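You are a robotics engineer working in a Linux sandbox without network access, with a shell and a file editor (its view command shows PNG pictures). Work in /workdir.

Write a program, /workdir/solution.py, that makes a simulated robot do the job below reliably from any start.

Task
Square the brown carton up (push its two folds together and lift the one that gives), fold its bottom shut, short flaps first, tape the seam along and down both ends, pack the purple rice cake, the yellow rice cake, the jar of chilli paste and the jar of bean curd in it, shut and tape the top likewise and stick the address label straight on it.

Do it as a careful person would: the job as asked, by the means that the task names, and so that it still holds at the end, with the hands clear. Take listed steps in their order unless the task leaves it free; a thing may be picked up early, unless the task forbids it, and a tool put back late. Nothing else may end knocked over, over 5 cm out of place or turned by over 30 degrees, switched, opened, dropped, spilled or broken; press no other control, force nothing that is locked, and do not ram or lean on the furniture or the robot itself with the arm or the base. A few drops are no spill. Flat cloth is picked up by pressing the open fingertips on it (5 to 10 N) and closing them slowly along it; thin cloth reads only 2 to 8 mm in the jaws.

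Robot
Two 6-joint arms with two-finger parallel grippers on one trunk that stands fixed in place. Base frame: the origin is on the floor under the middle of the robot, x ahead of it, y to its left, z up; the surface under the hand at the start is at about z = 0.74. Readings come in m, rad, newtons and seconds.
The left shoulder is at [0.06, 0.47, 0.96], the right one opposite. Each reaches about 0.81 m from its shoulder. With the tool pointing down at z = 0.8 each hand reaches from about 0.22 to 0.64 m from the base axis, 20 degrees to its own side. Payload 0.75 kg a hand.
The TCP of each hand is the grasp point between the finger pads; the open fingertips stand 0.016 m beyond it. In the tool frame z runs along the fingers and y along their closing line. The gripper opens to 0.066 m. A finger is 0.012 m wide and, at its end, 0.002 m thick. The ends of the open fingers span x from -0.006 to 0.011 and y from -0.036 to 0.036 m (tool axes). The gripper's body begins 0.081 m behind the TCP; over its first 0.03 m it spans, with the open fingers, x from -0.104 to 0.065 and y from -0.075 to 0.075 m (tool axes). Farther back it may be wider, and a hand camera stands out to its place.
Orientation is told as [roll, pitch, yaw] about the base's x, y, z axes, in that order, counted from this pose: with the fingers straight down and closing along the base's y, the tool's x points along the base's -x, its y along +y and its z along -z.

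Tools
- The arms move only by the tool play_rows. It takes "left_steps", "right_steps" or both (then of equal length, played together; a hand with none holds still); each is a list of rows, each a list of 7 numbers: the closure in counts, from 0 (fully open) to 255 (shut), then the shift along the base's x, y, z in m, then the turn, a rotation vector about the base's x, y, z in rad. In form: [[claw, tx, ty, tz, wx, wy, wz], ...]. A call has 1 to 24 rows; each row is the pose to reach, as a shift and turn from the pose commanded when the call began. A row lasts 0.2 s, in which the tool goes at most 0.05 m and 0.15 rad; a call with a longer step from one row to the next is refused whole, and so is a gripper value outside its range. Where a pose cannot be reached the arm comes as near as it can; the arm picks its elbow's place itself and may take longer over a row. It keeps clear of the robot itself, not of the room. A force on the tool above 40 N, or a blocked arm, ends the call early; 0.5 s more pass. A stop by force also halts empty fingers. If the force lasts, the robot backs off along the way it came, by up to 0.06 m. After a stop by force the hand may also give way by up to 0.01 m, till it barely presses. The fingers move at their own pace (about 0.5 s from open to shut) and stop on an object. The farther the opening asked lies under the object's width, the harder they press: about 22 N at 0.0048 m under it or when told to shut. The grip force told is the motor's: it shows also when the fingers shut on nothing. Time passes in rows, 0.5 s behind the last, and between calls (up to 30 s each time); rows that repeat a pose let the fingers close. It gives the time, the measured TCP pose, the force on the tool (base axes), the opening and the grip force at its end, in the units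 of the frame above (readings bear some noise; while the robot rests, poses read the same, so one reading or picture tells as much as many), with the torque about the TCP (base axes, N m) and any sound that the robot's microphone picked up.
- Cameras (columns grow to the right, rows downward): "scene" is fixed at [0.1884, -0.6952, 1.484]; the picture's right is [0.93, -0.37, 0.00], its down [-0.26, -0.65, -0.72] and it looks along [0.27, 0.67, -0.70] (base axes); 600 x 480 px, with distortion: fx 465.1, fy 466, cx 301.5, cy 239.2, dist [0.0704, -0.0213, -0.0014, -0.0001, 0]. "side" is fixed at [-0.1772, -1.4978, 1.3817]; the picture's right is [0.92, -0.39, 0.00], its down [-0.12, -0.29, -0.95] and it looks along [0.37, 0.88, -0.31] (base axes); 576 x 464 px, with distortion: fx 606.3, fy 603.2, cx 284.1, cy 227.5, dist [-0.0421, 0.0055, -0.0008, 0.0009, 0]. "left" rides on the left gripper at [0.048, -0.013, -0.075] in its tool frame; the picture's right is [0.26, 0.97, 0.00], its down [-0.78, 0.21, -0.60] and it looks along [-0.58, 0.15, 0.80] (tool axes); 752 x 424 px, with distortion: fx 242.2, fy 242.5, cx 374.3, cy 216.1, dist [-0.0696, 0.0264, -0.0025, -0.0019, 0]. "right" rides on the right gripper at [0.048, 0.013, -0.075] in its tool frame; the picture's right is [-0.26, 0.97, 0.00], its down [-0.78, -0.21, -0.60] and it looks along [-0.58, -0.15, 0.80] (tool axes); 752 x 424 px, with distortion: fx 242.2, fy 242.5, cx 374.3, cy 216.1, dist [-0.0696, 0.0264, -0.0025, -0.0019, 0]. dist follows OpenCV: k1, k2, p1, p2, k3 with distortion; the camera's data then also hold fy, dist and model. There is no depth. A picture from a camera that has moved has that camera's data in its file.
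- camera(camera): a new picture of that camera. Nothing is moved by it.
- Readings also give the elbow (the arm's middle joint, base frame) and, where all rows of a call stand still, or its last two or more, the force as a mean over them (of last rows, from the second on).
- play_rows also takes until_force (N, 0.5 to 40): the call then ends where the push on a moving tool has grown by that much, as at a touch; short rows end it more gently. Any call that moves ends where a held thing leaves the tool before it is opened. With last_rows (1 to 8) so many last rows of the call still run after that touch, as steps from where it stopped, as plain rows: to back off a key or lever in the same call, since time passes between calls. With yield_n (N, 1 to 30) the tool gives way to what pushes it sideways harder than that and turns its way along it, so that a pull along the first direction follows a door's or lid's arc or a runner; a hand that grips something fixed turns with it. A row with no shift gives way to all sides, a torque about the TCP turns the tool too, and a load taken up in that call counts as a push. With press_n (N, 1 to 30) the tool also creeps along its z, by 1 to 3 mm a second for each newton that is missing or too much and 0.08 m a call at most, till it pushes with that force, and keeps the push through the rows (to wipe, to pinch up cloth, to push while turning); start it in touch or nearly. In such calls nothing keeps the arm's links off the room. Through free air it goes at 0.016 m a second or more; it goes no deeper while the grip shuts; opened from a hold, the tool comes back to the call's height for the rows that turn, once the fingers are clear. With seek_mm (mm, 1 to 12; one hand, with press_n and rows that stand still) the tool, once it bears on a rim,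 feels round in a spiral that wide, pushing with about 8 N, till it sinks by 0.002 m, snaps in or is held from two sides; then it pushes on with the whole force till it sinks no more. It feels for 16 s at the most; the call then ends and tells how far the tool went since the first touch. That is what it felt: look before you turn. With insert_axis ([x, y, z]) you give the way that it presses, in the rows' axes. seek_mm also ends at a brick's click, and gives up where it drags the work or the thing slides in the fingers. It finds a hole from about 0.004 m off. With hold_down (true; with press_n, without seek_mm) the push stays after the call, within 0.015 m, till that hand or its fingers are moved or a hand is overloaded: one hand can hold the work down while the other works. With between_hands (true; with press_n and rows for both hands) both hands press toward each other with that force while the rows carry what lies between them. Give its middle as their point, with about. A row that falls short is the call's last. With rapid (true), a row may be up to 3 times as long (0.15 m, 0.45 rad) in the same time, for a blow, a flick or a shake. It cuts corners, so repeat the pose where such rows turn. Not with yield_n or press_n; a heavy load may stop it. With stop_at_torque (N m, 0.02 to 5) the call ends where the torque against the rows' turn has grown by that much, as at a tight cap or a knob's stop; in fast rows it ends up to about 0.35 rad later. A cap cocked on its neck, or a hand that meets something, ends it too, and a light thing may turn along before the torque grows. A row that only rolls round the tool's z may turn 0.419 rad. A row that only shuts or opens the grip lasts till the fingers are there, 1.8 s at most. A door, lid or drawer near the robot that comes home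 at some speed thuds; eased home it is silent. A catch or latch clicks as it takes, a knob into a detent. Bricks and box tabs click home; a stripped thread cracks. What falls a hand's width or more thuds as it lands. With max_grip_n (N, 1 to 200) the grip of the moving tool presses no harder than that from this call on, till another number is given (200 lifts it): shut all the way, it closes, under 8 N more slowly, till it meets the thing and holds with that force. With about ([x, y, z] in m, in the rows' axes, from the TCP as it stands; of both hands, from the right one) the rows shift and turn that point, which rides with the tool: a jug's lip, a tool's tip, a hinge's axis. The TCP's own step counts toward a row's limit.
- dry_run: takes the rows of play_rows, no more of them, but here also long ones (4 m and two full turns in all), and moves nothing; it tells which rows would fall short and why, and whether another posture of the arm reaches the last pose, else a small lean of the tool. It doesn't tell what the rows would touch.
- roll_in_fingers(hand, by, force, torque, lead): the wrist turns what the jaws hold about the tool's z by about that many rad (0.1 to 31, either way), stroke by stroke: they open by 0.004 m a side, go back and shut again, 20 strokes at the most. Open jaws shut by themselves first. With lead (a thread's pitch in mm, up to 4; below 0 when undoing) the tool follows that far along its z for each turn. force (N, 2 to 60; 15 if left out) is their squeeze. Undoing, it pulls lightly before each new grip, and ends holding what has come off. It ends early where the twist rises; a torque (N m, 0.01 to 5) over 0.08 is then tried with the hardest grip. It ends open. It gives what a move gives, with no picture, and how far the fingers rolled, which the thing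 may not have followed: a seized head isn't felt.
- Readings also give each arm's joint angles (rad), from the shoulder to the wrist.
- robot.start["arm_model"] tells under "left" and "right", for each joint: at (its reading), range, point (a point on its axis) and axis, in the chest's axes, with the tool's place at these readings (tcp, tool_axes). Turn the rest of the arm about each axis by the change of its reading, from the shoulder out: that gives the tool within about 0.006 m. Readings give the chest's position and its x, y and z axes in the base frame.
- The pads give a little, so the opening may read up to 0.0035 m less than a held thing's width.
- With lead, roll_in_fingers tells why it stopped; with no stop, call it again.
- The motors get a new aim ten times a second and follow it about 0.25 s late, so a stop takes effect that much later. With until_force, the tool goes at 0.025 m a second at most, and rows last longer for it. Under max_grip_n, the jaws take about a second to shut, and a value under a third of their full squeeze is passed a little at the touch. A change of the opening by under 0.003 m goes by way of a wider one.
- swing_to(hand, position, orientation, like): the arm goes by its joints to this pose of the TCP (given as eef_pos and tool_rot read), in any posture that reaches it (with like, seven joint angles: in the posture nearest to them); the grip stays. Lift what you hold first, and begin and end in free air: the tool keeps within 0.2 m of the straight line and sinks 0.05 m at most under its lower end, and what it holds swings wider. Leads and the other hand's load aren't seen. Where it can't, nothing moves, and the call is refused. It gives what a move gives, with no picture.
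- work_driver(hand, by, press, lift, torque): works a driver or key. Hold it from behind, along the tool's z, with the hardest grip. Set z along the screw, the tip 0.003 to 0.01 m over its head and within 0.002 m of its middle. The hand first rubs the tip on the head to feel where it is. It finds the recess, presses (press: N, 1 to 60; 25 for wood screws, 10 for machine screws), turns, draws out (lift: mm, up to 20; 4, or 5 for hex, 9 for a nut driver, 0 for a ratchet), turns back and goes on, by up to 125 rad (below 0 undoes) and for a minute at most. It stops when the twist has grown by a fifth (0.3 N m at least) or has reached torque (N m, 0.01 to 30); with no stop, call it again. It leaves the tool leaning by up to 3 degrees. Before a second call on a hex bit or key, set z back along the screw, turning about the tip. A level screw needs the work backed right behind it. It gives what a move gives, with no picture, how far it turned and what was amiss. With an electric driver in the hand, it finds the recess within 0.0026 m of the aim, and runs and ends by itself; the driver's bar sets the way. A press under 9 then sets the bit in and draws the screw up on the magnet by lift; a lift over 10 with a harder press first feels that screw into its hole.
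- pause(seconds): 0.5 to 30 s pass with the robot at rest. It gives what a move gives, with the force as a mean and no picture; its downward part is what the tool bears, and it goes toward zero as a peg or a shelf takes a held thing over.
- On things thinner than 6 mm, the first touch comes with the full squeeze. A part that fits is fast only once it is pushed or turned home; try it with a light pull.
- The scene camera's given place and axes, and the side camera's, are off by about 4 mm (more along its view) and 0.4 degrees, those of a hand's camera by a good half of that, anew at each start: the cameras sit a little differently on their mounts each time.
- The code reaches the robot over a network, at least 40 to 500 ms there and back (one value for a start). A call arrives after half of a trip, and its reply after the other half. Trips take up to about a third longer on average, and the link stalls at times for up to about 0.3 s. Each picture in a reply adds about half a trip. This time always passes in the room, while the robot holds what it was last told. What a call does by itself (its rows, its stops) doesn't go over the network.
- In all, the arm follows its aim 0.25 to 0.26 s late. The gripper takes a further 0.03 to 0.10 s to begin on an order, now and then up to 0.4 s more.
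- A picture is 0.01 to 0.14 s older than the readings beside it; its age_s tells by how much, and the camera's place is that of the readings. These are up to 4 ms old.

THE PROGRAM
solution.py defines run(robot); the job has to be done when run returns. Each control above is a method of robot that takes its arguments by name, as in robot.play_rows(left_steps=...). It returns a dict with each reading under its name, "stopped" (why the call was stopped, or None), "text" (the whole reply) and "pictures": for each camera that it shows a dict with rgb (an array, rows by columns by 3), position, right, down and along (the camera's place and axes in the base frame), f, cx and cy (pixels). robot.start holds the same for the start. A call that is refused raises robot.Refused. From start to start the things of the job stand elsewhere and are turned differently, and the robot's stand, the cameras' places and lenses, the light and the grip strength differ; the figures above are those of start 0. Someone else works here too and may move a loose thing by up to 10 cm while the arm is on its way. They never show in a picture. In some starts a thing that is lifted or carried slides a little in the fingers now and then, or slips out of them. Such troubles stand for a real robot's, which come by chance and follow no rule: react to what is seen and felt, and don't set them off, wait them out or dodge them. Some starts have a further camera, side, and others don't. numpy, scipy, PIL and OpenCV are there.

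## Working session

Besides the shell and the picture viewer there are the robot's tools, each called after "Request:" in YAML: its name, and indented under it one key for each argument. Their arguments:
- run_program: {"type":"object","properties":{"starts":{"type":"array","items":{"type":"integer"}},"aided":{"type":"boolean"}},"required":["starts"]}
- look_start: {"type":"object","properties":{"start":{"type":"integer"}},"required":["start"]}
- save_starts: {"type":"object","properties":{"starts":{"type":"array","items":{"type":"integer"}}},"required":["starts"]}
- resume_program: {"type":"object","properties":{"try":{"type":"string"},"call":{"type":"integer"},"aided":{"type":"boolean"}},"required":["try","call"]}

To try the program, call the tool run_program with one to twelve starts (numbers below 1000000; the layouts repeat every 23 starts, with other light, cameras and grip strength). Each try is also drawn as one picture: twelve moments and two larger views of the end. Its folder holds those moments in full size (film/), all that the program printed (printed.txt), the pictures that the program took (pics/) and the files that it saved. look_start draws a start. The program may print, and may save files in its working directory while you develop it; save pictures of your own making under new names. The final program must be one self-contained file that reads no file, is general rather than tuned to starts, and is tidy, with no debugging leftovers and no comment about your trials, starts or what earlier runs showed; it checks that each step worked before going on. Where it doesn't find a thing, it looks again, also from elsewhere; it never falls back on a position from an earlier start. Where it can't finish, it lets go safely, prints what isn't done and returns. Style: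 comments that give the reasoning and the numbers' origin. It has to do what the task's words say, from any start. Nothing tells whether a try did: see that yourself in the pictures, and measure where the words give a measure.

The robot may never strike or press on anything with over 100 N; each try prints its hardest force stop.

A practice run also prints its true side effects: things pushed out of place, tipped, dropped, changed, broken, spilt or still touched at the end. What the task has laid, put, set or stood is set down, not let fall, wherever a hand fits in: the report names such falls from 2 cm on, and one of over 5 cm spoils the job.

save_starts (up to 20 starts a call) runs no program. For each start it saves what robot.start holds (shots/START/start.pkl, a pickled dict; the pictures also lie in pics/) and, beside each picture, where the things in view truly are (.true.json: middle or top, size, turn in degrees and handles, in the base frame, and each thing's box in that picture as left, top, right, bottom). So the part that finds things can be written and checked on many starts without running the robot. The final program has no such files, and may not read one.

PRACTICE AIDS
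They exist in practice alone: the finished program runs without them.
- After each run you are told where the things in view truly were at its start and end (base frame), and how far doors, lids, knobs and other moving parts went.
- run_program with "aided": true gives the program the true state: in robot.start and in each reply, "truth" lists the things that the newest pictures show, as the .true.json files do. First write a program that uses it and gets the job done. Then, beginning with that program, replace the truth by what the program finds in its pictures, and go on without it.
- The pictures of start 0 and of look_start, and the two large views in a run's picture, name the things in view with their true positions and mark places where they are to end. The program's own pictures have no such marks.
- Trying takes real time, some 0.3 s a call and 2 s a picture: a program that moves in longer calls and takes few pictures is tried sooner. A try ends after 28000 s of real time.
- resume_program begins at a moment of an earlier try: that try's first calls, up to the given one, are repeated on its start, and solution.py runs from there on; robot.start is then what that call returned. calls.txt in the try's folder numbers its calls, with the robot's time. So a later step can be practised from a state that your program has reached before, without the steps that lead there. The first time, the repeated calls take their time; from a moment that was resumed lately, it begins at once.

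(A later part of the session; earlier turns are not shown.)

```bash
cd /workdir && cat solution.py && cat src/core.py
```

```text
import sys; sys.path.insert(0,'/workdir/dev')
from dbg import *
from over import *
def carton(b):
    t=b.truth; c=t['brown carton']; u=turn(Z,c['yaw'])@X; u=u*np.sign(u[0]); v=turn(Z,92)@u
    return Place(*(vec(*c['centre'])+v*0.087)[:2],heading(u)+1)
def run(robot):
    b=Dev(robot); L,Rr=b.arms; room=b.room; P=b.extra['P']
    def rep(tag): b.look('side'); b.angles(tag); b.state()
    room.put('feeder',[Place(0.541,0.285,0).box((0.12,0.11,0.075))]); room.put('gun',[Place(0.43,-0.42,10).box((0.31,0.125,0.058))])
    room.put('carton',carton_shape(P,UPRIGHT,(0,0),(-30,-30)))
    def clamp(P,F=0,out=0,up=0):
        v=P.v; at=P.at(z=0.07+up)
        return {L:Way(at+v*(0.092+out),frame(lean(-v,58),Z),(0.002,0,0.016),-v*F,0.066),Rr:Way(at-v*(0.087+out),frame(lean(turn(Z,20)@v,60),Z),(0.008,0,0.016),v*F,0.0)}
    G=Place(0.415,-0.04,-35)
    b.travel(clamp(P,0,0.07,0.01)); b.go(clamp(P,0,0.012)); b.move(clamp(P,9),step=0.005); b.move(path(*[clamp(P.toward(G,t),9) for t in (0.5,1)]),step=0.01); b.go(clamp(G,0,0.07,0.01)); rep('shifted')
    P=carton(b); u,v=P.u,P.v; print(P.values); room.put('carton',carton_shape(P,UPRIGHT,(0,0),(-30,-30)))
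    def fw(hinge,i,ang,r,F,R,point,gap):
        c,s=cos_sin(ang); n=Z*s-i*c
        return Way(hinge+(i*s+Z*c)*r+n*0.003,R,point,-n*F,gap)
    def near(ang,F=0): return fw(P.at(-LENGTH/2,0,UPRIGHT-0.006),u,ang,0.06,F,frame(lean(u,np.interp(ang,[60,150],[32,3])),-u),vec(np.interp(ang,[60,120],[-0.006,0.008]),0,0.016),0.01)
    def far(ang,F=0): return fw(P.at(LENGTH/2,-0.025,UPRIGHT-0.006),-u,ang,0.062,F,frame(lean(v,15)-u*np.interp(ang,[30,100],[0.4,0.1]),-v),FINGERTIP,0.0)
    def long(a,ang,F=0): i=-v*a.side; return fw(P.at(-0.04,a.side*WIDTH/2,UPRIGHT-0.002),i,ang,0.066,F,frame(lean(i,40 if a is L else 27),-i),(-0.006,0,0.016),0.06)
    b.travel({L:near(-20).moved(Z*0.04,gap=0.01),Rr:far(-25).moved(Z*0.04,gap=0)}); b.go({L:near(-20),Rr:far(-25)},within=0.003)
    b.move({L:[near(a,3) for a in range(-5,146,10)]},step=0.02,hold=1); robot.pause(seconds=8); b.look('scene'); b.angles('deep'); b.state()
    b.move({L:[near(a) for a in range(135,59,-15)]},step=0.02); b.look('scene'); b.angles('rest')
    room.put('carton',carton_shape(P,UPRIGHT,(90,0),(-30,-30)))
    b.travel({L:long(L,-48)}); b.move({Rr:[far(a,3) for a in range(-5,106,10)]},step=0.02); rep('far')
    for e in ((-35,-20,-5,10,25),(40,55)):
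        b.move({L:[long(L,a,3.5) for a in e]},step=0.012); b.look('scene'); rep(e[-1])
    b.go({Rr:Rr.goal.moved(Z*0.1-v*0.02,push=Z*0)}); room.put('carton',carton_shape(P,UPRIGHT,(90,90),(-30,50)))
    def finish(a):
        b.move({a:long(a,90,6)}); robot.pause(seconds=6); b.go({a:[long(a,k) for k in (70,50,30,10)]+[long(a,0).moved(v*a.side*0.07)]})
    finish(L); b.look('scene'); rep('one')
    b.travel({Rr:long(Rr,-48)}); b.move({Rr:[long(Rr,a,3.5) for a in range(-35,86,15)]},step=0.012); finish(Rr); b.look('scene'); rep('free')
    P=carton(b); u,v=P.u,P.v; room.put('carton',carton_shape(P,UPRIGHT,(90,90),(45,45)))
    b.mark('topshut',P=P)
    grip=take_gun(b,vec(0.438,-0.414,0.769),10); grip=gun_grip(52); room.drop('gun')
    top=P.at(z=UPRIGHT+0.001); d=-u
    def W(x,z,psi,Fd=0,Fz=0): return gun_way(grip,top+d*x+Z*z,d,psi,d*Fd-Z*Fz)
    def hold(h,F): return Way(top+d*0.08+Z*(h+0.002),frame(lean(-d,42),-Z),vec(-0.006,0,0.016),-Z*F,gap=0.066)
    b.travel({L:hold(0.08,0),Rr:W(-0.18,-0.02,0).moved(-v*0.12)}); b.look('left'); b.go({L:hold(0.06,0)},within=0.002)
    b.move({L:[hold(0.03,5),hold(0.003,10)]},step=0.01); b.look('left')
    b.go({Rr:W(-0.17,0.03,-10)},within=0.002); b.look('left','right'); rep('near'); grip=true_gun(b,grip,top,d)
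    b.go({Rr:W(-0.15,-0.05,-15)},within=0.002); b.look('left'); rep('near'); grip=true_gun(b,grip,top,d)
    b.move({Rr:[W(-0.138,-0.05,-15),W(-0.136,-0.05,-15,6)]},step=0.005,hold=1)
    b.move({Rr:[W(-0.136,0.0,-10,4),W(-0.133,0.015,0,3),W(-0.12,0.02,10,2,2),W(-0.11,0.013,15,2,8),W(-0.08,0.013,20,2,8)]},step=0.01); b.look('left'); rep('on top'); true_gun(b,grip,top,d)
    def side(h,F,x=-0.02): return Way(top+d*x+v*0.055+Z*(h+0.002),frame(lean(unit(-v-d*0.6),36),Z),vec(0.008,0,0.016),-Z*F,gap=0.066)
    room.put('carton',carton_shape(P,UPRIGHT)); b.go({L:[hold(0.03,0),hold(0.05,0).moved(v*0.15)]})
    b.move({Rr:[W(0.06,0.013,45,1,8)]},step=0.012)
    b.travel({L:side(0.05,0).moved(v*0.05)}); b.go({L:side(0.02,0)}); b.move({L:side(0,10)},step=0.01)
    b.move({Rr:[W(0.12,0.013,52,1,7)]},step=0.012); rep('edge'); true_gun(b,grip,top,d)
    b.move({Rr:[W(0.128,0.008,50,-2,2),W(0.134,-0.005,50,-7,2),W(0.134,-0.048,50,-8,1)]},step=0.006); rep('wall'); true_gun(b,grip,top,d)
    b.move({Rr:[W(0.134,-0.048,32,-7,0),W(0.155,-0.045,30),W(0.165,0.05,30)]},step=0.01); rep('cut')
    b.go({Rr:W(0.1,0.1,25).moved(-v*0.25),L:L.goal.moved(Z*0.08,push=Z*0)})
    b.travel({L:Way(top+d*0.17+Z*0.07,frame(lean(u,5),-u))}); b.look('left')
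    p,R=gun_grip(); G=turn(Z,10); at=vec(0.424,-0.427,0.769)+G@p
    above=Way(at+Z*0.09,G@R); q=Rr.posture(Way(at+Z*0.045,G@R))
    b.travel({Rr:Way(*Rr.fk(np.radians([-5,-12,115,80,50,-70]))[:2])})
    b.travel({Rr:Way(*Rr.fk(q+np.radians([0,-25,-20,0,15,0]))[:2])})
    b.travel({Rr:above}); b.move({Rr:Way(at,G@R)},step=0.01); Rr.load=(0,Z*0)
    b.grip(Rr,0.06); b.go({Rr:Way(at+Z*0.045,G@R)}); b.travel({Rr:Way(*Rr.fk(q+np.radians([0,-25,-20,0,15,0]))[:2])}); b.look('scene'); rep('done')
    b.mark('sealed',P=carton(b))
import copy
import itertools

import cv2
import numpy as np
from scipy.optimize import least_squares
from scipy.spatial import ConvexHull
from scipy.spatial.transform import Rotation

# ---------------------------------------------------------------- geometry

X, Y, Z = np.eye(3)
DOWN = np.diag([-1.0, 1.0, -1.0])       # the tool's axes at roll = pitch = yaw = 0


def vec(*values):
    return np.array(values, float)


def unit(v):
    return np.asarray(v, float) / np.linalg.norm(v)


def cos_sin(degrees):
    return np.cos(np.radians(degrees)), np.sin(np.radians(degrees))


def rot(v):
    return cv2.Rodrigues(np.asarray(v, float))[0]


def turn(axis, degrees):
    return rot(unit(axis) * np.radians(degrees))


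def rotvec(R):
    return Rotation.from_matrix(R).as_rotvec()


def slerp(R0, R1, t):
    return rot(rotvec(R1 @ R0.T) * t) @ R0


def heading(v):
    return np.degrees(np.arctan2(v[1], v[0]))


def wrap(degrees, period=360):
    return (degrees + period / 2) % period - period / 2


def frame(z, x):
    """Tool axes with the fingers along z and the tool's x as near to x as may be."""
    z = unit(z)
    x = unit(x - z * (x @ z))
    return np.column_stack([x, np.cross(z, x), z])


def lean(toward, degrees):
    """The direction that is tilted from straight down toward a level direction."""
    c, s = cos_sin(degrees)
    return toward * s - Z * c


class Failed(Exception):
    """A step did not work and its retries are used up."""


# ---------------------------------------------------------------- the arms

# Link lengths and joint ranges as robot.start["arm_model"] gives them, without its idle third joint.
UPPER_ARM, FOREARM, HAND = vec(0.05955, 0, 0.3), 0.3, 0.1998
JOINT_LOW = vec(-3.054, -1.815, 0.035, -3.054, -1.833, -3.054)
JOINT_HIGH = vec(3.054, 1.222, 3.107, 3.054, 2.199, 3.054)
# Each joint is a spring (N m/rad) with a dead band from friction (rad), and sags under the weight
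# (N) of the hand, the forearm and the upper arm: fitted to the joint readings under known loads.
STIFFNESS = vec(78, 265, 227, 55, 95, 20)
DEAD_BAND = vec(0.0038, 0.0105, 0.0095, 0.0035, 0.0033, 0.005)
LINK_WEIGHTS = vec(2.2, 8.0, 13.0)
FINGERTIP = vec(0, 0, 0.016)            # tool frame
FULL_OPENING = 0.066


class Way:
    """Where a hand is to be: the tool point `point` at `at`, pushing with the force `push`."""

    def __init__(self, at, R, point=(0, 0, 0), push=(0, 0, 0), gap=None):
        self.R, self.point, self.push, self.gap = R, vec(*point), vec(*push), gap
        self.p = at - R @ self.point

    @property
    def at(self):
        return self.p + self.R @ self.point

    def moved(self, by=0, push=None, gap=None):
        return Way(self.at + by, self.R, self.point, self.push if push is None else push, gap)

    def toward(self, other, t):
        """The way point at the fraction t; the tool turns about the other's tool point."""
        start = self.p + self.R @ other.point
        return Way(start + (other.at - start) * t, slerp(self.R, other.R, t), other.point,
                   self.push + (other.push - self.push) * t, other.gap)


class Arm:
    """One arm's readings, its kinematics and what it must be told to stand at a way point."""

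    def __init__(self, name, start):
        self.name = name
        self.side = 1.0 if name == "left" else -1.0
        self.shoulder = vec(0.06, 0.47 * self.side, 0.96)
        self.load = (0.0, np.zeros(3))          # weight of what is held, and its tool point
        self.carried = np.zeros((0, 4))         # balls in the tool frame that cover what is held
        self.bias = np.zeros(6)                 # what the spring model misses, learnt on the way
        self.read(start)
        self.gap = FULL_OPENING
        self.rebase()
        # At rest the arm already hangs below its command by the sag.
        self.command = self.fk(self.q + self.sag(self.q, self.goal))[:2]
        self.slack, self.adrift = np.zeros(6), False

    def read(self, reply):
        self.p = vec(*reply[self.name + "_eef_pos"])
        self.R = Rotation.from_euler("xyz", reply[self.name + "_tool_rot"]).as_matrix() @ DOWN
        self.force = vec(*reply[self.name + "_wrist_force"])
        self.torque = vec(*reply[self.name + "_wrist_torque"])
        self.width = reply[self.name + "_grip_width"]
        joints = np.delete(reply[self.name + "_joint angles"], 2)
        self.q = self.nearest(self.p, self.R, joints, margin=-0.1)
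        if self.q is None or np.abs(self.q - joints).max() > 0.05:
            self.q = joints

    def rebase(self):
        """After a stop the command lies near the measured pose; the next free move tells how near."""
        self.command, self.adrift = (self.p, self.R), True
        self.goal, self.q_goal = Way(self.p, self.R), self.q
        self.slack = np.clip(-self.sag(self.q, self.goal), -DEAD_BAND, DEAD_BAND)

    def point(self, local):
        return self.p + self.R @ local

    def here(self, point=(0, 0, 0), push=(0, 0, 0)):
        return Way(self.point(vec(*point)), self.R, point, push)

    def fk(self, q):
        """TCP, tool axes, the joints' places and the joints' axes."""
        s = -self.side
        R0 = rot(Z * s * q[0])
        R1 = R0 @ rot(Y * q[1])
        R2 = R1 @ rot(Y * q[2])
        R3 = R2 @ rot(Z * s * q[3])
        R = R3 @ rot(Y * q[4]) @ rot(Z * s * q[5])
        elbow = self.shoulder + R1 @ UPPER_ARM
        wrist = elbow + R2[:, 2] * FOREARM
        places = np.array([self.shoulder, self.shoulder, elbow, wrist, wrist, wrist])
        axes = np.array([Z * s, R0[:, 1], R0[:, 1], R2[:, 2] * s, R3[:, 1], R[:, 2] * s])
        return wrist + R[:, 2] * HAND, R, places, axes

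    def ik(self, p, R, margin=0.0):
        """The postures (elbow up, wrist bent either way) that reach the pose."""
        s = -self.side
        w = p - R[:, 2] * HAND - self.shoulder
        upper, offset = np.linalg.norm(UPPER_ARM), np.arctan2(UPPER_ARM[0], UPPER_ARM[2])
        c = (w @ w - upper ** 2 - FOREARM ** 2) / (2 * upper * FOREARM)
        if abs(c) > 1:
            return []
        bend, swing = np.arccos(c), np.arctan2(w[1], w[0])
        q1 = np.arctan2(np.hypot(w[0], w[1]), w[2]) - offset - np.arctan2(
            FOREARM * np.sin(bend), upper + FOREARM * c)
        M = (rot(Z * swing) @ rot(Y * (q1 + bend + offset))).T @ R
        postures = [vec(s * swing, q1, bend + offset, s * np.arctan2(k * M[1, 2], k * M[0, 2]),
                        k * np.arccos(np.clip(M[2, 2], -1, 1)), s * np.arctan2(k * M[2, 1], -k * M[2, 0]))
                    for k in (1, -1)]
        return [q for q in postures if np.all(q > JOINT_LOW + margin) and np.all(q < JOINT_HIGH - margin)]

    def nearest(self, p, R, like, margin=0.0):
        return min(self.ik(p, R, margin), key=lambda q: np.abs(q - like).sum(), default=None)

    def posture(self, way, margin=0.0):
        """The posture with the wrist bent forward, which leaves its joints the most room."""
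        for q in self.ik(way.p, way.R, margin):
            if q[4] > 0:
                return q
        raise Failed("the %s hand cannot reach %s" % (self.name, np.round(way.p, 3)))

    def sag(self, q, way):
        """How far the joints give under the arm's weight, the load and the push."""
        p, R, places, axes = self.fk(q)

        def torques(force, at):
            return np.einsum("ij,ij->i", np.cross(axes, at - places), force[None])

        hand, fore, upper = LINK_WEIGHTS
        moment = torques(Z * hand, p) + torques(way.push, p + R @ way.point)
        moment += torques(Z * self.load[0], p + R @ self.load[1])
        moment[:3] += torques(Z * (fore - hand), places[3])[:3]
        moment[:2] += torques(Z * (upper - fore), places[2])[:2]
        return moment / STIFFNESS

    def plan(self, ways):
        """For each way point its posture, the friction's state and the pose to command."""
        q, slack, plan = self.q_goal, self.slack, []
        for way in ways:
            new = self.nearest(way.p, way.R, q)
            # Near a straight wrist joints 4 and 6 may swing against each other; elsewhere a jump
            # means that a joint has run out of its range.
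            if new is None or np.abs(new - q).max() > (0.7 if abs(q[4]) > 0.3 else 2.0):
                raise Failed("the %s hand cannot reach %s" % (self.name, np.round(way.p, 3)))
            slack = np.clip(slack + 4 * (new - q), -DEAD_BAND, DEAD_BAND)
            q = new
            plan.append((way, q, slack, self.fk(q + slack + self.bias + self.sag(q, way))[:2]))
        return plan


class Robot:
    """Moves both arms through way points, with the joints' give and friction allowed for."""

    def __init__(self, robot, room):
        self.robot, self.room = robot, room
        self.left, self.right = Arm("left", robot.start), Arm("right", robot.start)
        self.arms = (self.left, self.right)

    def read(self, reply):
        for arm in self.arms:
            arm.read(reply)

    def move(self, paths, step=0.03, swing=0.1, hold=0, **options):
        """Play {arm: way point or list of them}, at most `step` m and `swing` rad a row.

        Returns False where the robot stopped the move."""
        paths = {arm: [path] if isinstance(path, Way) else path for arm, path in paths.items()}
        ways = {arm: [arm.goal] for arm in paths}
        for targets in zip(*paths.values()):
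            pairs = [(ways[arm][-1], target) for arm, target in zip(paths, targets)]
            count = int(np.ceil(max(max(np.linalg.norm(b.p - a.p) / step, np.linalg.norm(rotvec(b.R @ a.R.T)) / swing,
                                        np.linalg.norm(b.push - a.push) / 5, 1) for a, b in pairs)))
            for arm, (a, b) in zip(paths, pairs):
                ways[arm] += [a.toward(b, k / count) for k in range(1, count + 1)]
        plans = {arm: arm.plan(ways[arm][1:] + ways[arm][-1:] * hold) for arm in paths}
        rows = self.split_long_rows(plans)
        calls = -(-len(rows) // 24)
        for part in np.array_split(np.arange(len(rows)), calls):
            steps = {arm.name + "_steps": [] for arm in paths}
            for k in part:
                for arm, (way, _, _, (p, R)) in zip(paths, rows[k]):
                    arm.gap = arm.gap if way.gap is None else way.gap
                    steps[arm.name + "_steps"].append([float(value) for value in (
                        255 * (1 - arm.gap / FULL_OPENING), *(p - arm.command[0]), *rotvec(R @ arm.command[1].T))])
            reply = self.robot.play_rows(**steps, **options)
            self.read(reply)
            for arm, row in zip(paths, rows[part[-1]]):
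                arm.goal, arm.q_goal, arm.slack, arm.command = row
            if reply["stopped"] or "as far as the arm can" in reply["text"]:
                for arm in self.arms if reply["stopped"] else paths:
                    arm.rebase()
                self.report(reply)
                return False
        return True

    def report(self, reply):
        pass

    @staticmethod
    def split_long_rows(plans):
        """Rows for all arms, with further ones put in where the commands lie too far apart."""
        rows, before = [], [arm.command for arm in plans]
        for row in zip(*plans.values()):
            count = int(np.ceil(max(max(np.linalg.norm(p - p0) / 0.048, np.linalg.norm(rotvec(R @ R0.T)) / 0.145, 1)
                                    for (p0, R0), (_, _, _, (p, R)) in zip(before, row))))
            for t in np.arange(1, count + 1) / count:
                rows.append([(*state, (p0 + (p - p0) * t, slerp(R0, R, t)))
                             for (p0, R0), (*state, (p, R)) in zip(before, row)])
            before = [entry[3] for entry in row]
        return rows

    def go(self, paths, within=None, **options):
        """A move through free air; with `within` (m) it is corrected until it is that near."""
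        if not self.move(paths, **options):
            raise Failed("a hand met something on its way")
        for arm in paths:
            if arm.adrift:
                p, R = arm.command
                arm.command, arm.adrift = (p + arm.p - arm.goal.p, arm.R @ arm.goal.R.T @ R), False
                self.move({arm: arm.goal})
        for _ in range(3 if within else 0):
            off = [arm for arm in paths if np.linalg.norm(arm.point(arm.goal.point) - arm.goal.at) > within]
            if not off:
                break
            for arm in off:
                if np.linalg.norm(arm.p - arm.goal.p) > 0.016:
                    raise Failed("the %s hand is held up on its way" % arm.name)
                error = arm.q_goal - arm.q
                if abs(arm.q[4]) < 0.3:
                    error[[3, 5]] = 0
                # A joint that stopped short needs a longer lead; one that overshot leads the other way.
                short = error * arm.slack > 0
                arm.bias = np.clip(arm.bias + error * np.where(short, 1.0, 0.5), -0.02, 0.02)
                arm.q_goal = arm.q_goal - error
            self.move({arm: arm.goal for arm in off})

    def grip(self, arm, gap, **options):
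        self.move({arm: arm.goal.moved(gap=gap)}, hold=2, **options)

    def travel(self, ways):
        """A wide move, {arm: way point}, by the joints and over whatever stands in between."""
        routes = {}
        for arm, way in ways.items():
            routes[arm], miss = self.room.route(arm, way)
            arm.bias = np.zeros(6)
            self.report_route(arm, miss)
        paths = {arm: [] for arm in ways}
        for leg in range(3):
            count = int(np.ceil(max(np.abs(q[leg + 1] - q[leg]).max() for q in routes.values()) / 0.2))
            for arm, q in routes.items():
                paths[arm] += [Way(*arm.fk(between)[:2]) for between in np.linspace(q[leg], q[leg + 1], count + 1)[1:]]
        self.go({arm: paths[arm][:-1] + [way] for arm, way in ways.items()}, step=0.045, swing=0.14)

    def report_route(self, arm, miss):
        pass

    go_by_joints = travel

    def touch(self, directions, reach, stride=0.003, lag=0.004):
        """Feel forward, {arm: direction}, until each hand stays `lag` behind its way point.

        The hands end resting where they touched. Returns the arms that felt nothing."""
        free = dict(directions)
        for _ in range(int(reach / stride)):
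            self.move({arm: arm.goal.moved(d * stride) for arm, d in free.items()})
            for arm, d in list(free.items()):
                behind = (arm.goal.at - arm.point(arm.goal.point)) @ d
                if behind > lag:
                    self.move({arm: arm.goal.moved(-d * behind, push=arm.goal.push + d)})
                    del free[arm]
            if not free:
                break
        return list(free)
```

```bash
cd /workdir && cat src/sight.py src/room.py
```

```text
from core import *

# ---------------------------------------------------------------- pictures

DARK, LIGHT, GREEN, BROWN, CREAM, ORANGE, YELLOW, RED, PURPLE, PRINT = range(10)
# Typical (log red/green, log blue/green) of each surface once the greys are balanced.
SHADES = [(LIGHT, 0, 0), (LIGHT, 0.08, 0.08), (GREEN, -0.23, -0.17), (BROWN, 0.2, -0.25), (BROWN, 0.23, -0.42),
          (CREAM, 0.04, -0.21), (ORANGE, 0.42, -0.55), (ORANGE, 0.39, -0.85), (YELLOW, 0.14, -0.78),
          (YELLOW, 0.19, -1.2), (RED, 0.75, -0.08), (RED, 1.1, -0.2), (PURPLE, 0.33, 0.33), (PRINT, -0.55, -0.45)]


def chroma(rgb):
    light = np.log(cv2.GaussianBlur(rgb.astype(np.float32), (0, 0), 0.8) + 4)
    return light[..., [0, 2]] - light[..., [1]], light[..., 1]


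def colour_cast(rgb):
    """The chroma of the picture's greys: walls, the robot and its fingers."""
    shade, light = chroma(rgb)
    shade, cast = shade[light > 3.6], np.zeros(2)
    for radius in (0.2, 0.12, 0.08):
        cast = np.median(shade[np.linalg.norm(shade - cast, axis=1) < radius], axis=0)
    return cast


def grow(mask, pixels):
    """The mask widened, or with a negative count narrowed, by so many pixels."""
    disc = cv2.getStructuringElement(cv2.MORPH_ELLIPSE, (2 * abs(pixels) + 1,) * 2)
    return (cv2.dilate if pixels > 0 else cv2.erode)(mask.astype(np.uint8), disc) > 0


def blobs(mask, least):
    """The mask's connected pieces of at least so many pixels, the largest first."""
    count, labels, stats, _ = cv2.connectedComponentsWithStats(mask.astype(np.uint8))
    return [labels == k for k in 1 + np.argsort(-stats[1:, 4]) if stats[k, 4] >= least]


class View:
    """A picture with its camera and the colour class of each pixel."""

    def __init__(self, picture, cast, arm=None):
        self.rgb, self.arm = picture["rgb"], arm
        self.position = vec(*picture["position"])
        self.axes = np.array([picture["right"], picture["down"], picture["along"]], float)
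        self.lens = vec([picture["f"], 0, picture["cx"]], [0, picture.get("fy", picture["f"]), picture["cy"]], [0, 0, 1])
        self.dist = vec(*picture.get("dist", (0,) * 5))
        self.f = picture["f"]
        self.pivot = arm.p if arm else self.position
        shade, self.light = chroma(self.rgb)
        self.shade = shade - cast.astype(np.float32)
        gaps = [(self.shade[..., 0] - a) ** 2 + (self.shade[..., 1] - b) ** 2 for _, a, b in SHADES]
        self.colour = np.array([name for name, _, _ in SHADES])[np.argmin(gaps, axis=0)]
        self.colour[(self.light < 3.1) & (self.colour != RED) | (self.light < 4.5) & (self.colour == LIGHT)] = DARK

    def shows(self, *colours):
        return np.isin(self.colour, colours)

    def rays(self, pixels):
        flat = cv2.undistortPoints(np.array(pixels, float).reshape(-1, 1, 2), self.lens, self.dist)[:, 0]
        rays = np.column_stack([flat, np.ones(len(flat))]) @ self.axes
        return rays / np.linalg.norm(rays, axis=1, keepdims=True)

    def on_level(self, pixels, z):
        rays = self.rays(pixels)
        return self.position + rays * ((z - self.position[2]) / np.minimum(rays[:, 2], -1e-3))[:, None]

    def project(self, points):
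        """The pixels of the points; those behind the camera or far to its side land outside the picture."""
        local = (np.reshape(points, (-1, 3)) - self.position) @ self.axes.T
        x, y = (local[:, :2] / np.maximum(local[:, 2:], 1e-6)).T
        r2 = np.minimum(x * x + y * y, 4.0)
        k1, k2, p1, p2, _ = self.dist
        scale = 1 + k1 * r2 + k2 * r2 * r2
        flat = np.column_stack([x * scale + 2 * p1 * x * y + p2 * (r2 + 2 * x * x),
                                y * scale + 2 * p2 * x * y + p1 * (r2 + 2 * y * y)])
        return np.where(r2[:, None] < 4.0, flat * np.diag(self.lens)[:2] + self.lens[:2, 2], -1e4)

    def sample(self, image, points, outside=0):
        """The image's values at the points."""
        x, y = np.round(self.project(points)).astype(int).T
        inside = (x >= 0) & (y >= 0) & (x < image.shape[1]) & (y < image.shape[0])
        values = np.full((len(x), *image.shape[2:]), outside, image.dtype)
        values[inside] = image[y[inside], x[inside]]
        return values.reshape(np.shape(points)[:-1] + image.shape[2:])

    def corrected(self, error):
        """The same picture with its camera turned about the pivot and shifted."""
        view, R = copy.copy(self), rot(error[:3])
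        view.position, view.axes = self.pivot + error[3:] + R @ (self.position - self.pivot), self.axes @ R.T
        return view

    def outside(self, parts, rays):
        """By how many pixels each ray passes outside the convex parts; negative inside."""
        distance = np.full(len(rays), np.inf)
        for points in parts:
            faces = ConvexHull(np.vstack([points - self.position, np.zeros(3)])).equations
            sides = faces[np.abs(faces[:, 3]) < 1e-9, :3]
            if len(sides):
                distance = np.minimum(distance, (rays @ sides.T).max(axis=1))
        return np.minimum(distance, 1) * self.f

    def silhouette(self, parts, margin=0):
        """The pixels that the parts cover, widened by a margin in pixels."""
        height, width = self.colour.shape
        grid = np.stack(np.meshgrid(np.arange(1.5, width, 4), np.arange(1.5, height, 4)), axis=-1)
        distance = self.outside(parts, self.rays(grid)).reshape(grid.shape[:2])
        return cv2.resize(distance, None, fx=4, fy=4)[:height, :width] < margin

    def outline(self, mask, behind=(GREEN,), count=240):
        """Pixels along the mask's border, and which of them border on what can only lie behind the thing."""
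        to_mask, to_ground = (cv2.distanceTransform((~region).astype(np.uint8), cv2.DIST_L2, 5)
                              for region in (mask, grow(grow(self.shows(*behind) & ~mask, -1), 1)))
        # Blur leaves a fringe of mixed colour; the true edge runs along its middle.
        fringe = to_mask + to_ground < 6.5
        contours, _ = cv2.findContours((mask | fringe & (to_mask < to_ground)).astype(np.uint8),
                                       cv2.RETR_EXTERNAL, cv2.CHAIN_APPROX_NONE)
        pixels = np.vstack([contour[:, 0] for contour in contours] + [np.zeros((0, 2), int)])
        pixels = pixels[::len(pixels) // count + 1]
        return self, pixels, to_ground[pixels[:, 1], pixels[:, 0]] < 3.5


class Fit:
    """A model laid over its outlines in one or more pictures.

    shape(*values) gives the model as convex point sets. The values begin at `guess` and are expected
    within `spread` of it. Each camera's pose error is an unknown too, within what the task states."""

    def __init__(self, shape, guess, spread, outlines, trusted=None):
        outlines = [outline for outline in outlines if len(outline[1]) > 8]
        mounts = list(dict.fromkeys(view.arm or view for view, _, _ in outlines))
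        scale = np.concatenate([spread] + [
            [0.05] * 3 + [0.0005 if mount is trusted else 0.004] * 2 + [0.004] if isinstance(mount, Arm)
            else [0.005] * 3 + [0.005] * 3 for mount in mounts])
        size = len(guess)
        rays = [view.rays(pixels) for view, pixels, _ in outlines]

        def misses(x):
            parts, errors = shape(*(guess + x[:size] * scale[:size])), (x * scale)[size:].reshape(-1, 6)
            gaps = []
            for (view, _, sure), ray in zip(outlines, rays):
                error = errors[mounts.index(view.arm or view)]
                # Border pixels lie half a pixel inside; a border on what may hide the thing only has to be within it.
                gap = view.corrected(error).outside(parts, ray @ rot(error[:3]).T) + 0.6
                gaps.append(np.where(sure, gap, np.maximum(gap, 0)))
            return np.concatenate(gaps + [np.zeros(0)])

        def cost(x, tolerance):
            gap = misses(x) / tolerance
            return np.concatenate([0.6 * np.sign(gap) * np.sqrt(np.log1p(gap * gap)), x])

        x = np.zeros(len(scale))
        for tolerance in (12, 4, 1.5):
            x = least_squares(cost, x, args=(tolerance,), diff_step=None, max_nfev=15, ftol=1e-3).x
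        self.values = guess + x[:size] * scale[:size]
        self.parts = shape(*self.values)
        self.errors = dict(zip(mounts, (x * scale)[size:].reshape(-1, 6)))
        sure = np.concatenate([outline[2] for outline in outlines] + [np.zeros(0, bool)])
        self.support = int((np.abs(misses(x))[sure] < 2.5).sum())
        self.agreement = self.support / max(sure.sum(), 1)


# ---------------------------------------------------------------- shapes

def box(centre, axes, size):
    signs = np.array(list(itertools.product((-0.5, 0.5), repeat=3)))
    return centre + (signs * size) @ np.transpose(axes)


def drum(centre, axes, rings):
    """A round body about the third axis, from its (height, radius) rings."""
    c, s = cos_sin(np.arange(0, 360, 15))
    return centre + np.vstack([np.column_stack([c * r, s * r, 0 * c + h]) for h, r in rings]) @ np.transpose(axes)
from sight import *

# Sizes in m, from the things' outlines in the pictures.
TABLE = 0.74
LENGTH, WIDTH, HEIGHT, FLAP, BOARD = 0.24, 0.17, 0.111, 0.086, 0.0035
FLAT = vec(LENGTH + WIDTH + 0.003, HEIGHT + 2 * FLAP, 0.01)
UPSIDE_DOWN, UPRIGHT = HEIGHT + FLAP, HEIGHT + BOARD      # the height of the rim above the table
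JAR_RADIUS, JAR_HEIGHT = 0.026, 0.058
CAKE = vec(0.123, 0.05, 0.036)


class Place:
    """A spot on the table with axes: u along the thing, v across it to the left."""

    def __init__(self, x, y, yaw):
        self.values, self.yaw = vec(x, y, yaw), yaw
        self.centre, self.axes = vec(x, y, TABLE), turn(Z, yaw)
        self.u, self.v = self.axes.T[:2]

    def at(self, u=0.0, v=0.0, z=0.0):
        return self.centre + self.axes @ vec(u, v, z)

    def local(self, points):
        return (points - self.centre) @ self.axes

    def moved(self, u=0.0, v=0.0, yaw=0.0):
        return Place(*self.at(u, v)[:2], self.yaw + yaw)

    def toward(self, other, t):
        return Place(*self.values + (other.values - self.values) * t)

    def box(self, size, u=0.0, v=0.0, z=0.0):
        """A box that stands at the height z."""
        return box(self.at(u, v, z + size[2] / 2), self.axes, size)


def flat_shape(place):
    return [place.box(FLAT, z=0.004)]


def carton_shape(place, rim, short=(), long=()):
    """The carton with the angles of its upper flaps (0 up, 90 shut), first the one at -u or -v."""
    parts = [place.box((LENGTH + BOARD, WIDTH + BOARD, rim))]
    for inward, half, size, hinge, angles in ((place.u, LENGTH / 2, WIDTH - 0.006, rim - 0.004, short),
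                                              (place.v, WIDTH / 2, LENGTH - 0.002, rim, long)):
        for inward, angle in zip((inward, -inward), angles):
            along = -lean(-inward, angle)
            parts.append(box(place.at(z=hinge) - inward * half + along * FLAP / 2, frame(along, inward), (BOARD, size, FLAP)))
    return parts


def jar_shape(place):
    return [drum(place.centre, place.axes, ((0, 0.022), (0.005, JAR_RADIUS), (0.04, JAR_RADIUS), (JAR_HEIGHT, 0.025)))]


def cake_shape(place):
    """A pillow: rounded across, and thinner toward its ends."""
    c, s = cos_sin(np.arange(0, 360, 30))
    c, s = np.sign(c) * np.abs(c) ** 0.7, np.sign(s) * np.abs(s) ** 0.7
    rings = [np.column_stack([0 * c + end * u, c * across, s * up]) for end in (-1, 1)
             for u, across, up in ((0.55, 1, 1), (0.85, 0.85, 0.7), (1, 0.45, 0.2))]
    return [place.at(z=CAKE[2] / 2) + np.vstack(rings) * CAKE / 2 @ place.axes.T]


# Balls (x, y, z, radius) in the tool frame that cover the hand: its rail, its two cameras and its body.
HAND_BALLS = vec([0, -0.06, -0.1, 0.019], [0, 0.06, -0.1, 0.019], [0, -0.028, -0.105, 0.028], [0, 0.028, -0.105, 0.028],
                 [-0.087, 0, -0.116, 0.027], [-0.05, 0, -0.12, 0.02], [0.051, 0, -0.08, 0.02],
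                 [0, 0, -0.14, 0.036], [0, 0, -0.2, 0.036])
# The same for a finger; its y counts from the pad.
FINGER_BALLS = vec([0.002, 0.002, 0.011, 0.006], [0, 0.005, -0.012, 0.009], [0, 0.008, -0.038, 0.015], [0, 0.01, -0.065, 0.02])
SLAB = box(vec(0, 0, 0.8575), np.eye(3), (0.41, 1.3, 0.055))      # the plate that carries both arms


class Room:
    """What the arms have to keep clear of: convex parts by name."""

    def __init__(self):
        self.faces = {}
        self.put("slab", [SLAB])

    def put(self, name, parts):
        self.faces[name] = [ConvexHull(points).equations for points in parts]

    def drop(self, name):
        self.faces.pop(name, None)

    def distance(self, points, but=()):
        """How far each point is, at the least, from the nearest part."""
        return np.min([(points @ faces[:, :3].T + faces[:, 3]).max(axis=1)
                       for name, parts in self.faces.items() if name not in but for faces in parts], axis=0)

    def clearance(self, arm, q, gap=None, but=()):
        """The least distance between the room and the forearm, the hand or what it carries."""
        p, R, places, _ = arm.fk(q)
        finger = FINGER_BALLS + vec(0, (arm.gap if gap is None else gap) / 2, 0, 0)
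        balls = np.vstack([HAND_BALLS, finger, finger * vec(1, -1, 1, 1), arm.carried])
        points = np.vstack([p + balls[:, :3] @ R.T, np.linspace(places[3], places[2], 6)[1:]])
        distance = np.minimum(self.distance(points, but), points[:, 2] - TABLE + 0.02)
        return (distance - np.append(balls[:, 3], [0.032] * 5)).min()

    def route(self, arm, way, margin=0.03):
        """Postures from the arm's present one to the way point: up, across and down as far as needed."""
        start, end = arm.q_goal, arm.posture(way)

        def lifted(q, height):
            p, R, places, _ = arm.fk(q)
            wrist = places[3] + Z * height - arm.shoulder
            room = np.sqrt(max(0.585 ** 2 - wrist[2] ** 2, 0)) / np.hypot(*wrist[:2])
            return arm.nearest(p + Z * height - wrist * vec(1, 1, 0) * max(1 - room, 0), R, q) if height else q

        def least(a, b):
            count = int(np.abs(b - a).max() / 0.06) + 2
            return min(self.clearance(arm, q) for q in np.linspace(a, b, count))

        def shortfall(a, b, *ends):
            """By how much the leg comes nearer to things than the margin, or than its fixed ends are."""
            return max(min([margin] + [self.clearance(arm, q) - 0.003 for q in ends]) - least(a, b), 0)

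        heights = (0, 0.04, 0.08, 0.13, 0.19, 0.26)
        ups, downs = ([(h, top, shortfall(q, top, q)) for h in heights for top in [lifted(q, h)] if top is not None]
                      for q in (start, end))
        best = (np.inf, None)
        for (h0, q0, miss0), (h1, q1, miss1) in sorted(itertools.product(ups, downs), key=lambda pair: pair[0][0] + pair[1][0]):
            if miss0 + miss1 < best[0]:
                miss = miss0 + miss1 + shortfall(q0, q1, *[q for h, q in ((h0, q0), (h1, q1)) if not h])
                best = min(best, (miss + 0.002 * (h0 + h1) * (miss > 0), [start, q0, q1, end]), key=lambda entry: entry[0])
        return best[1], best[0]
```

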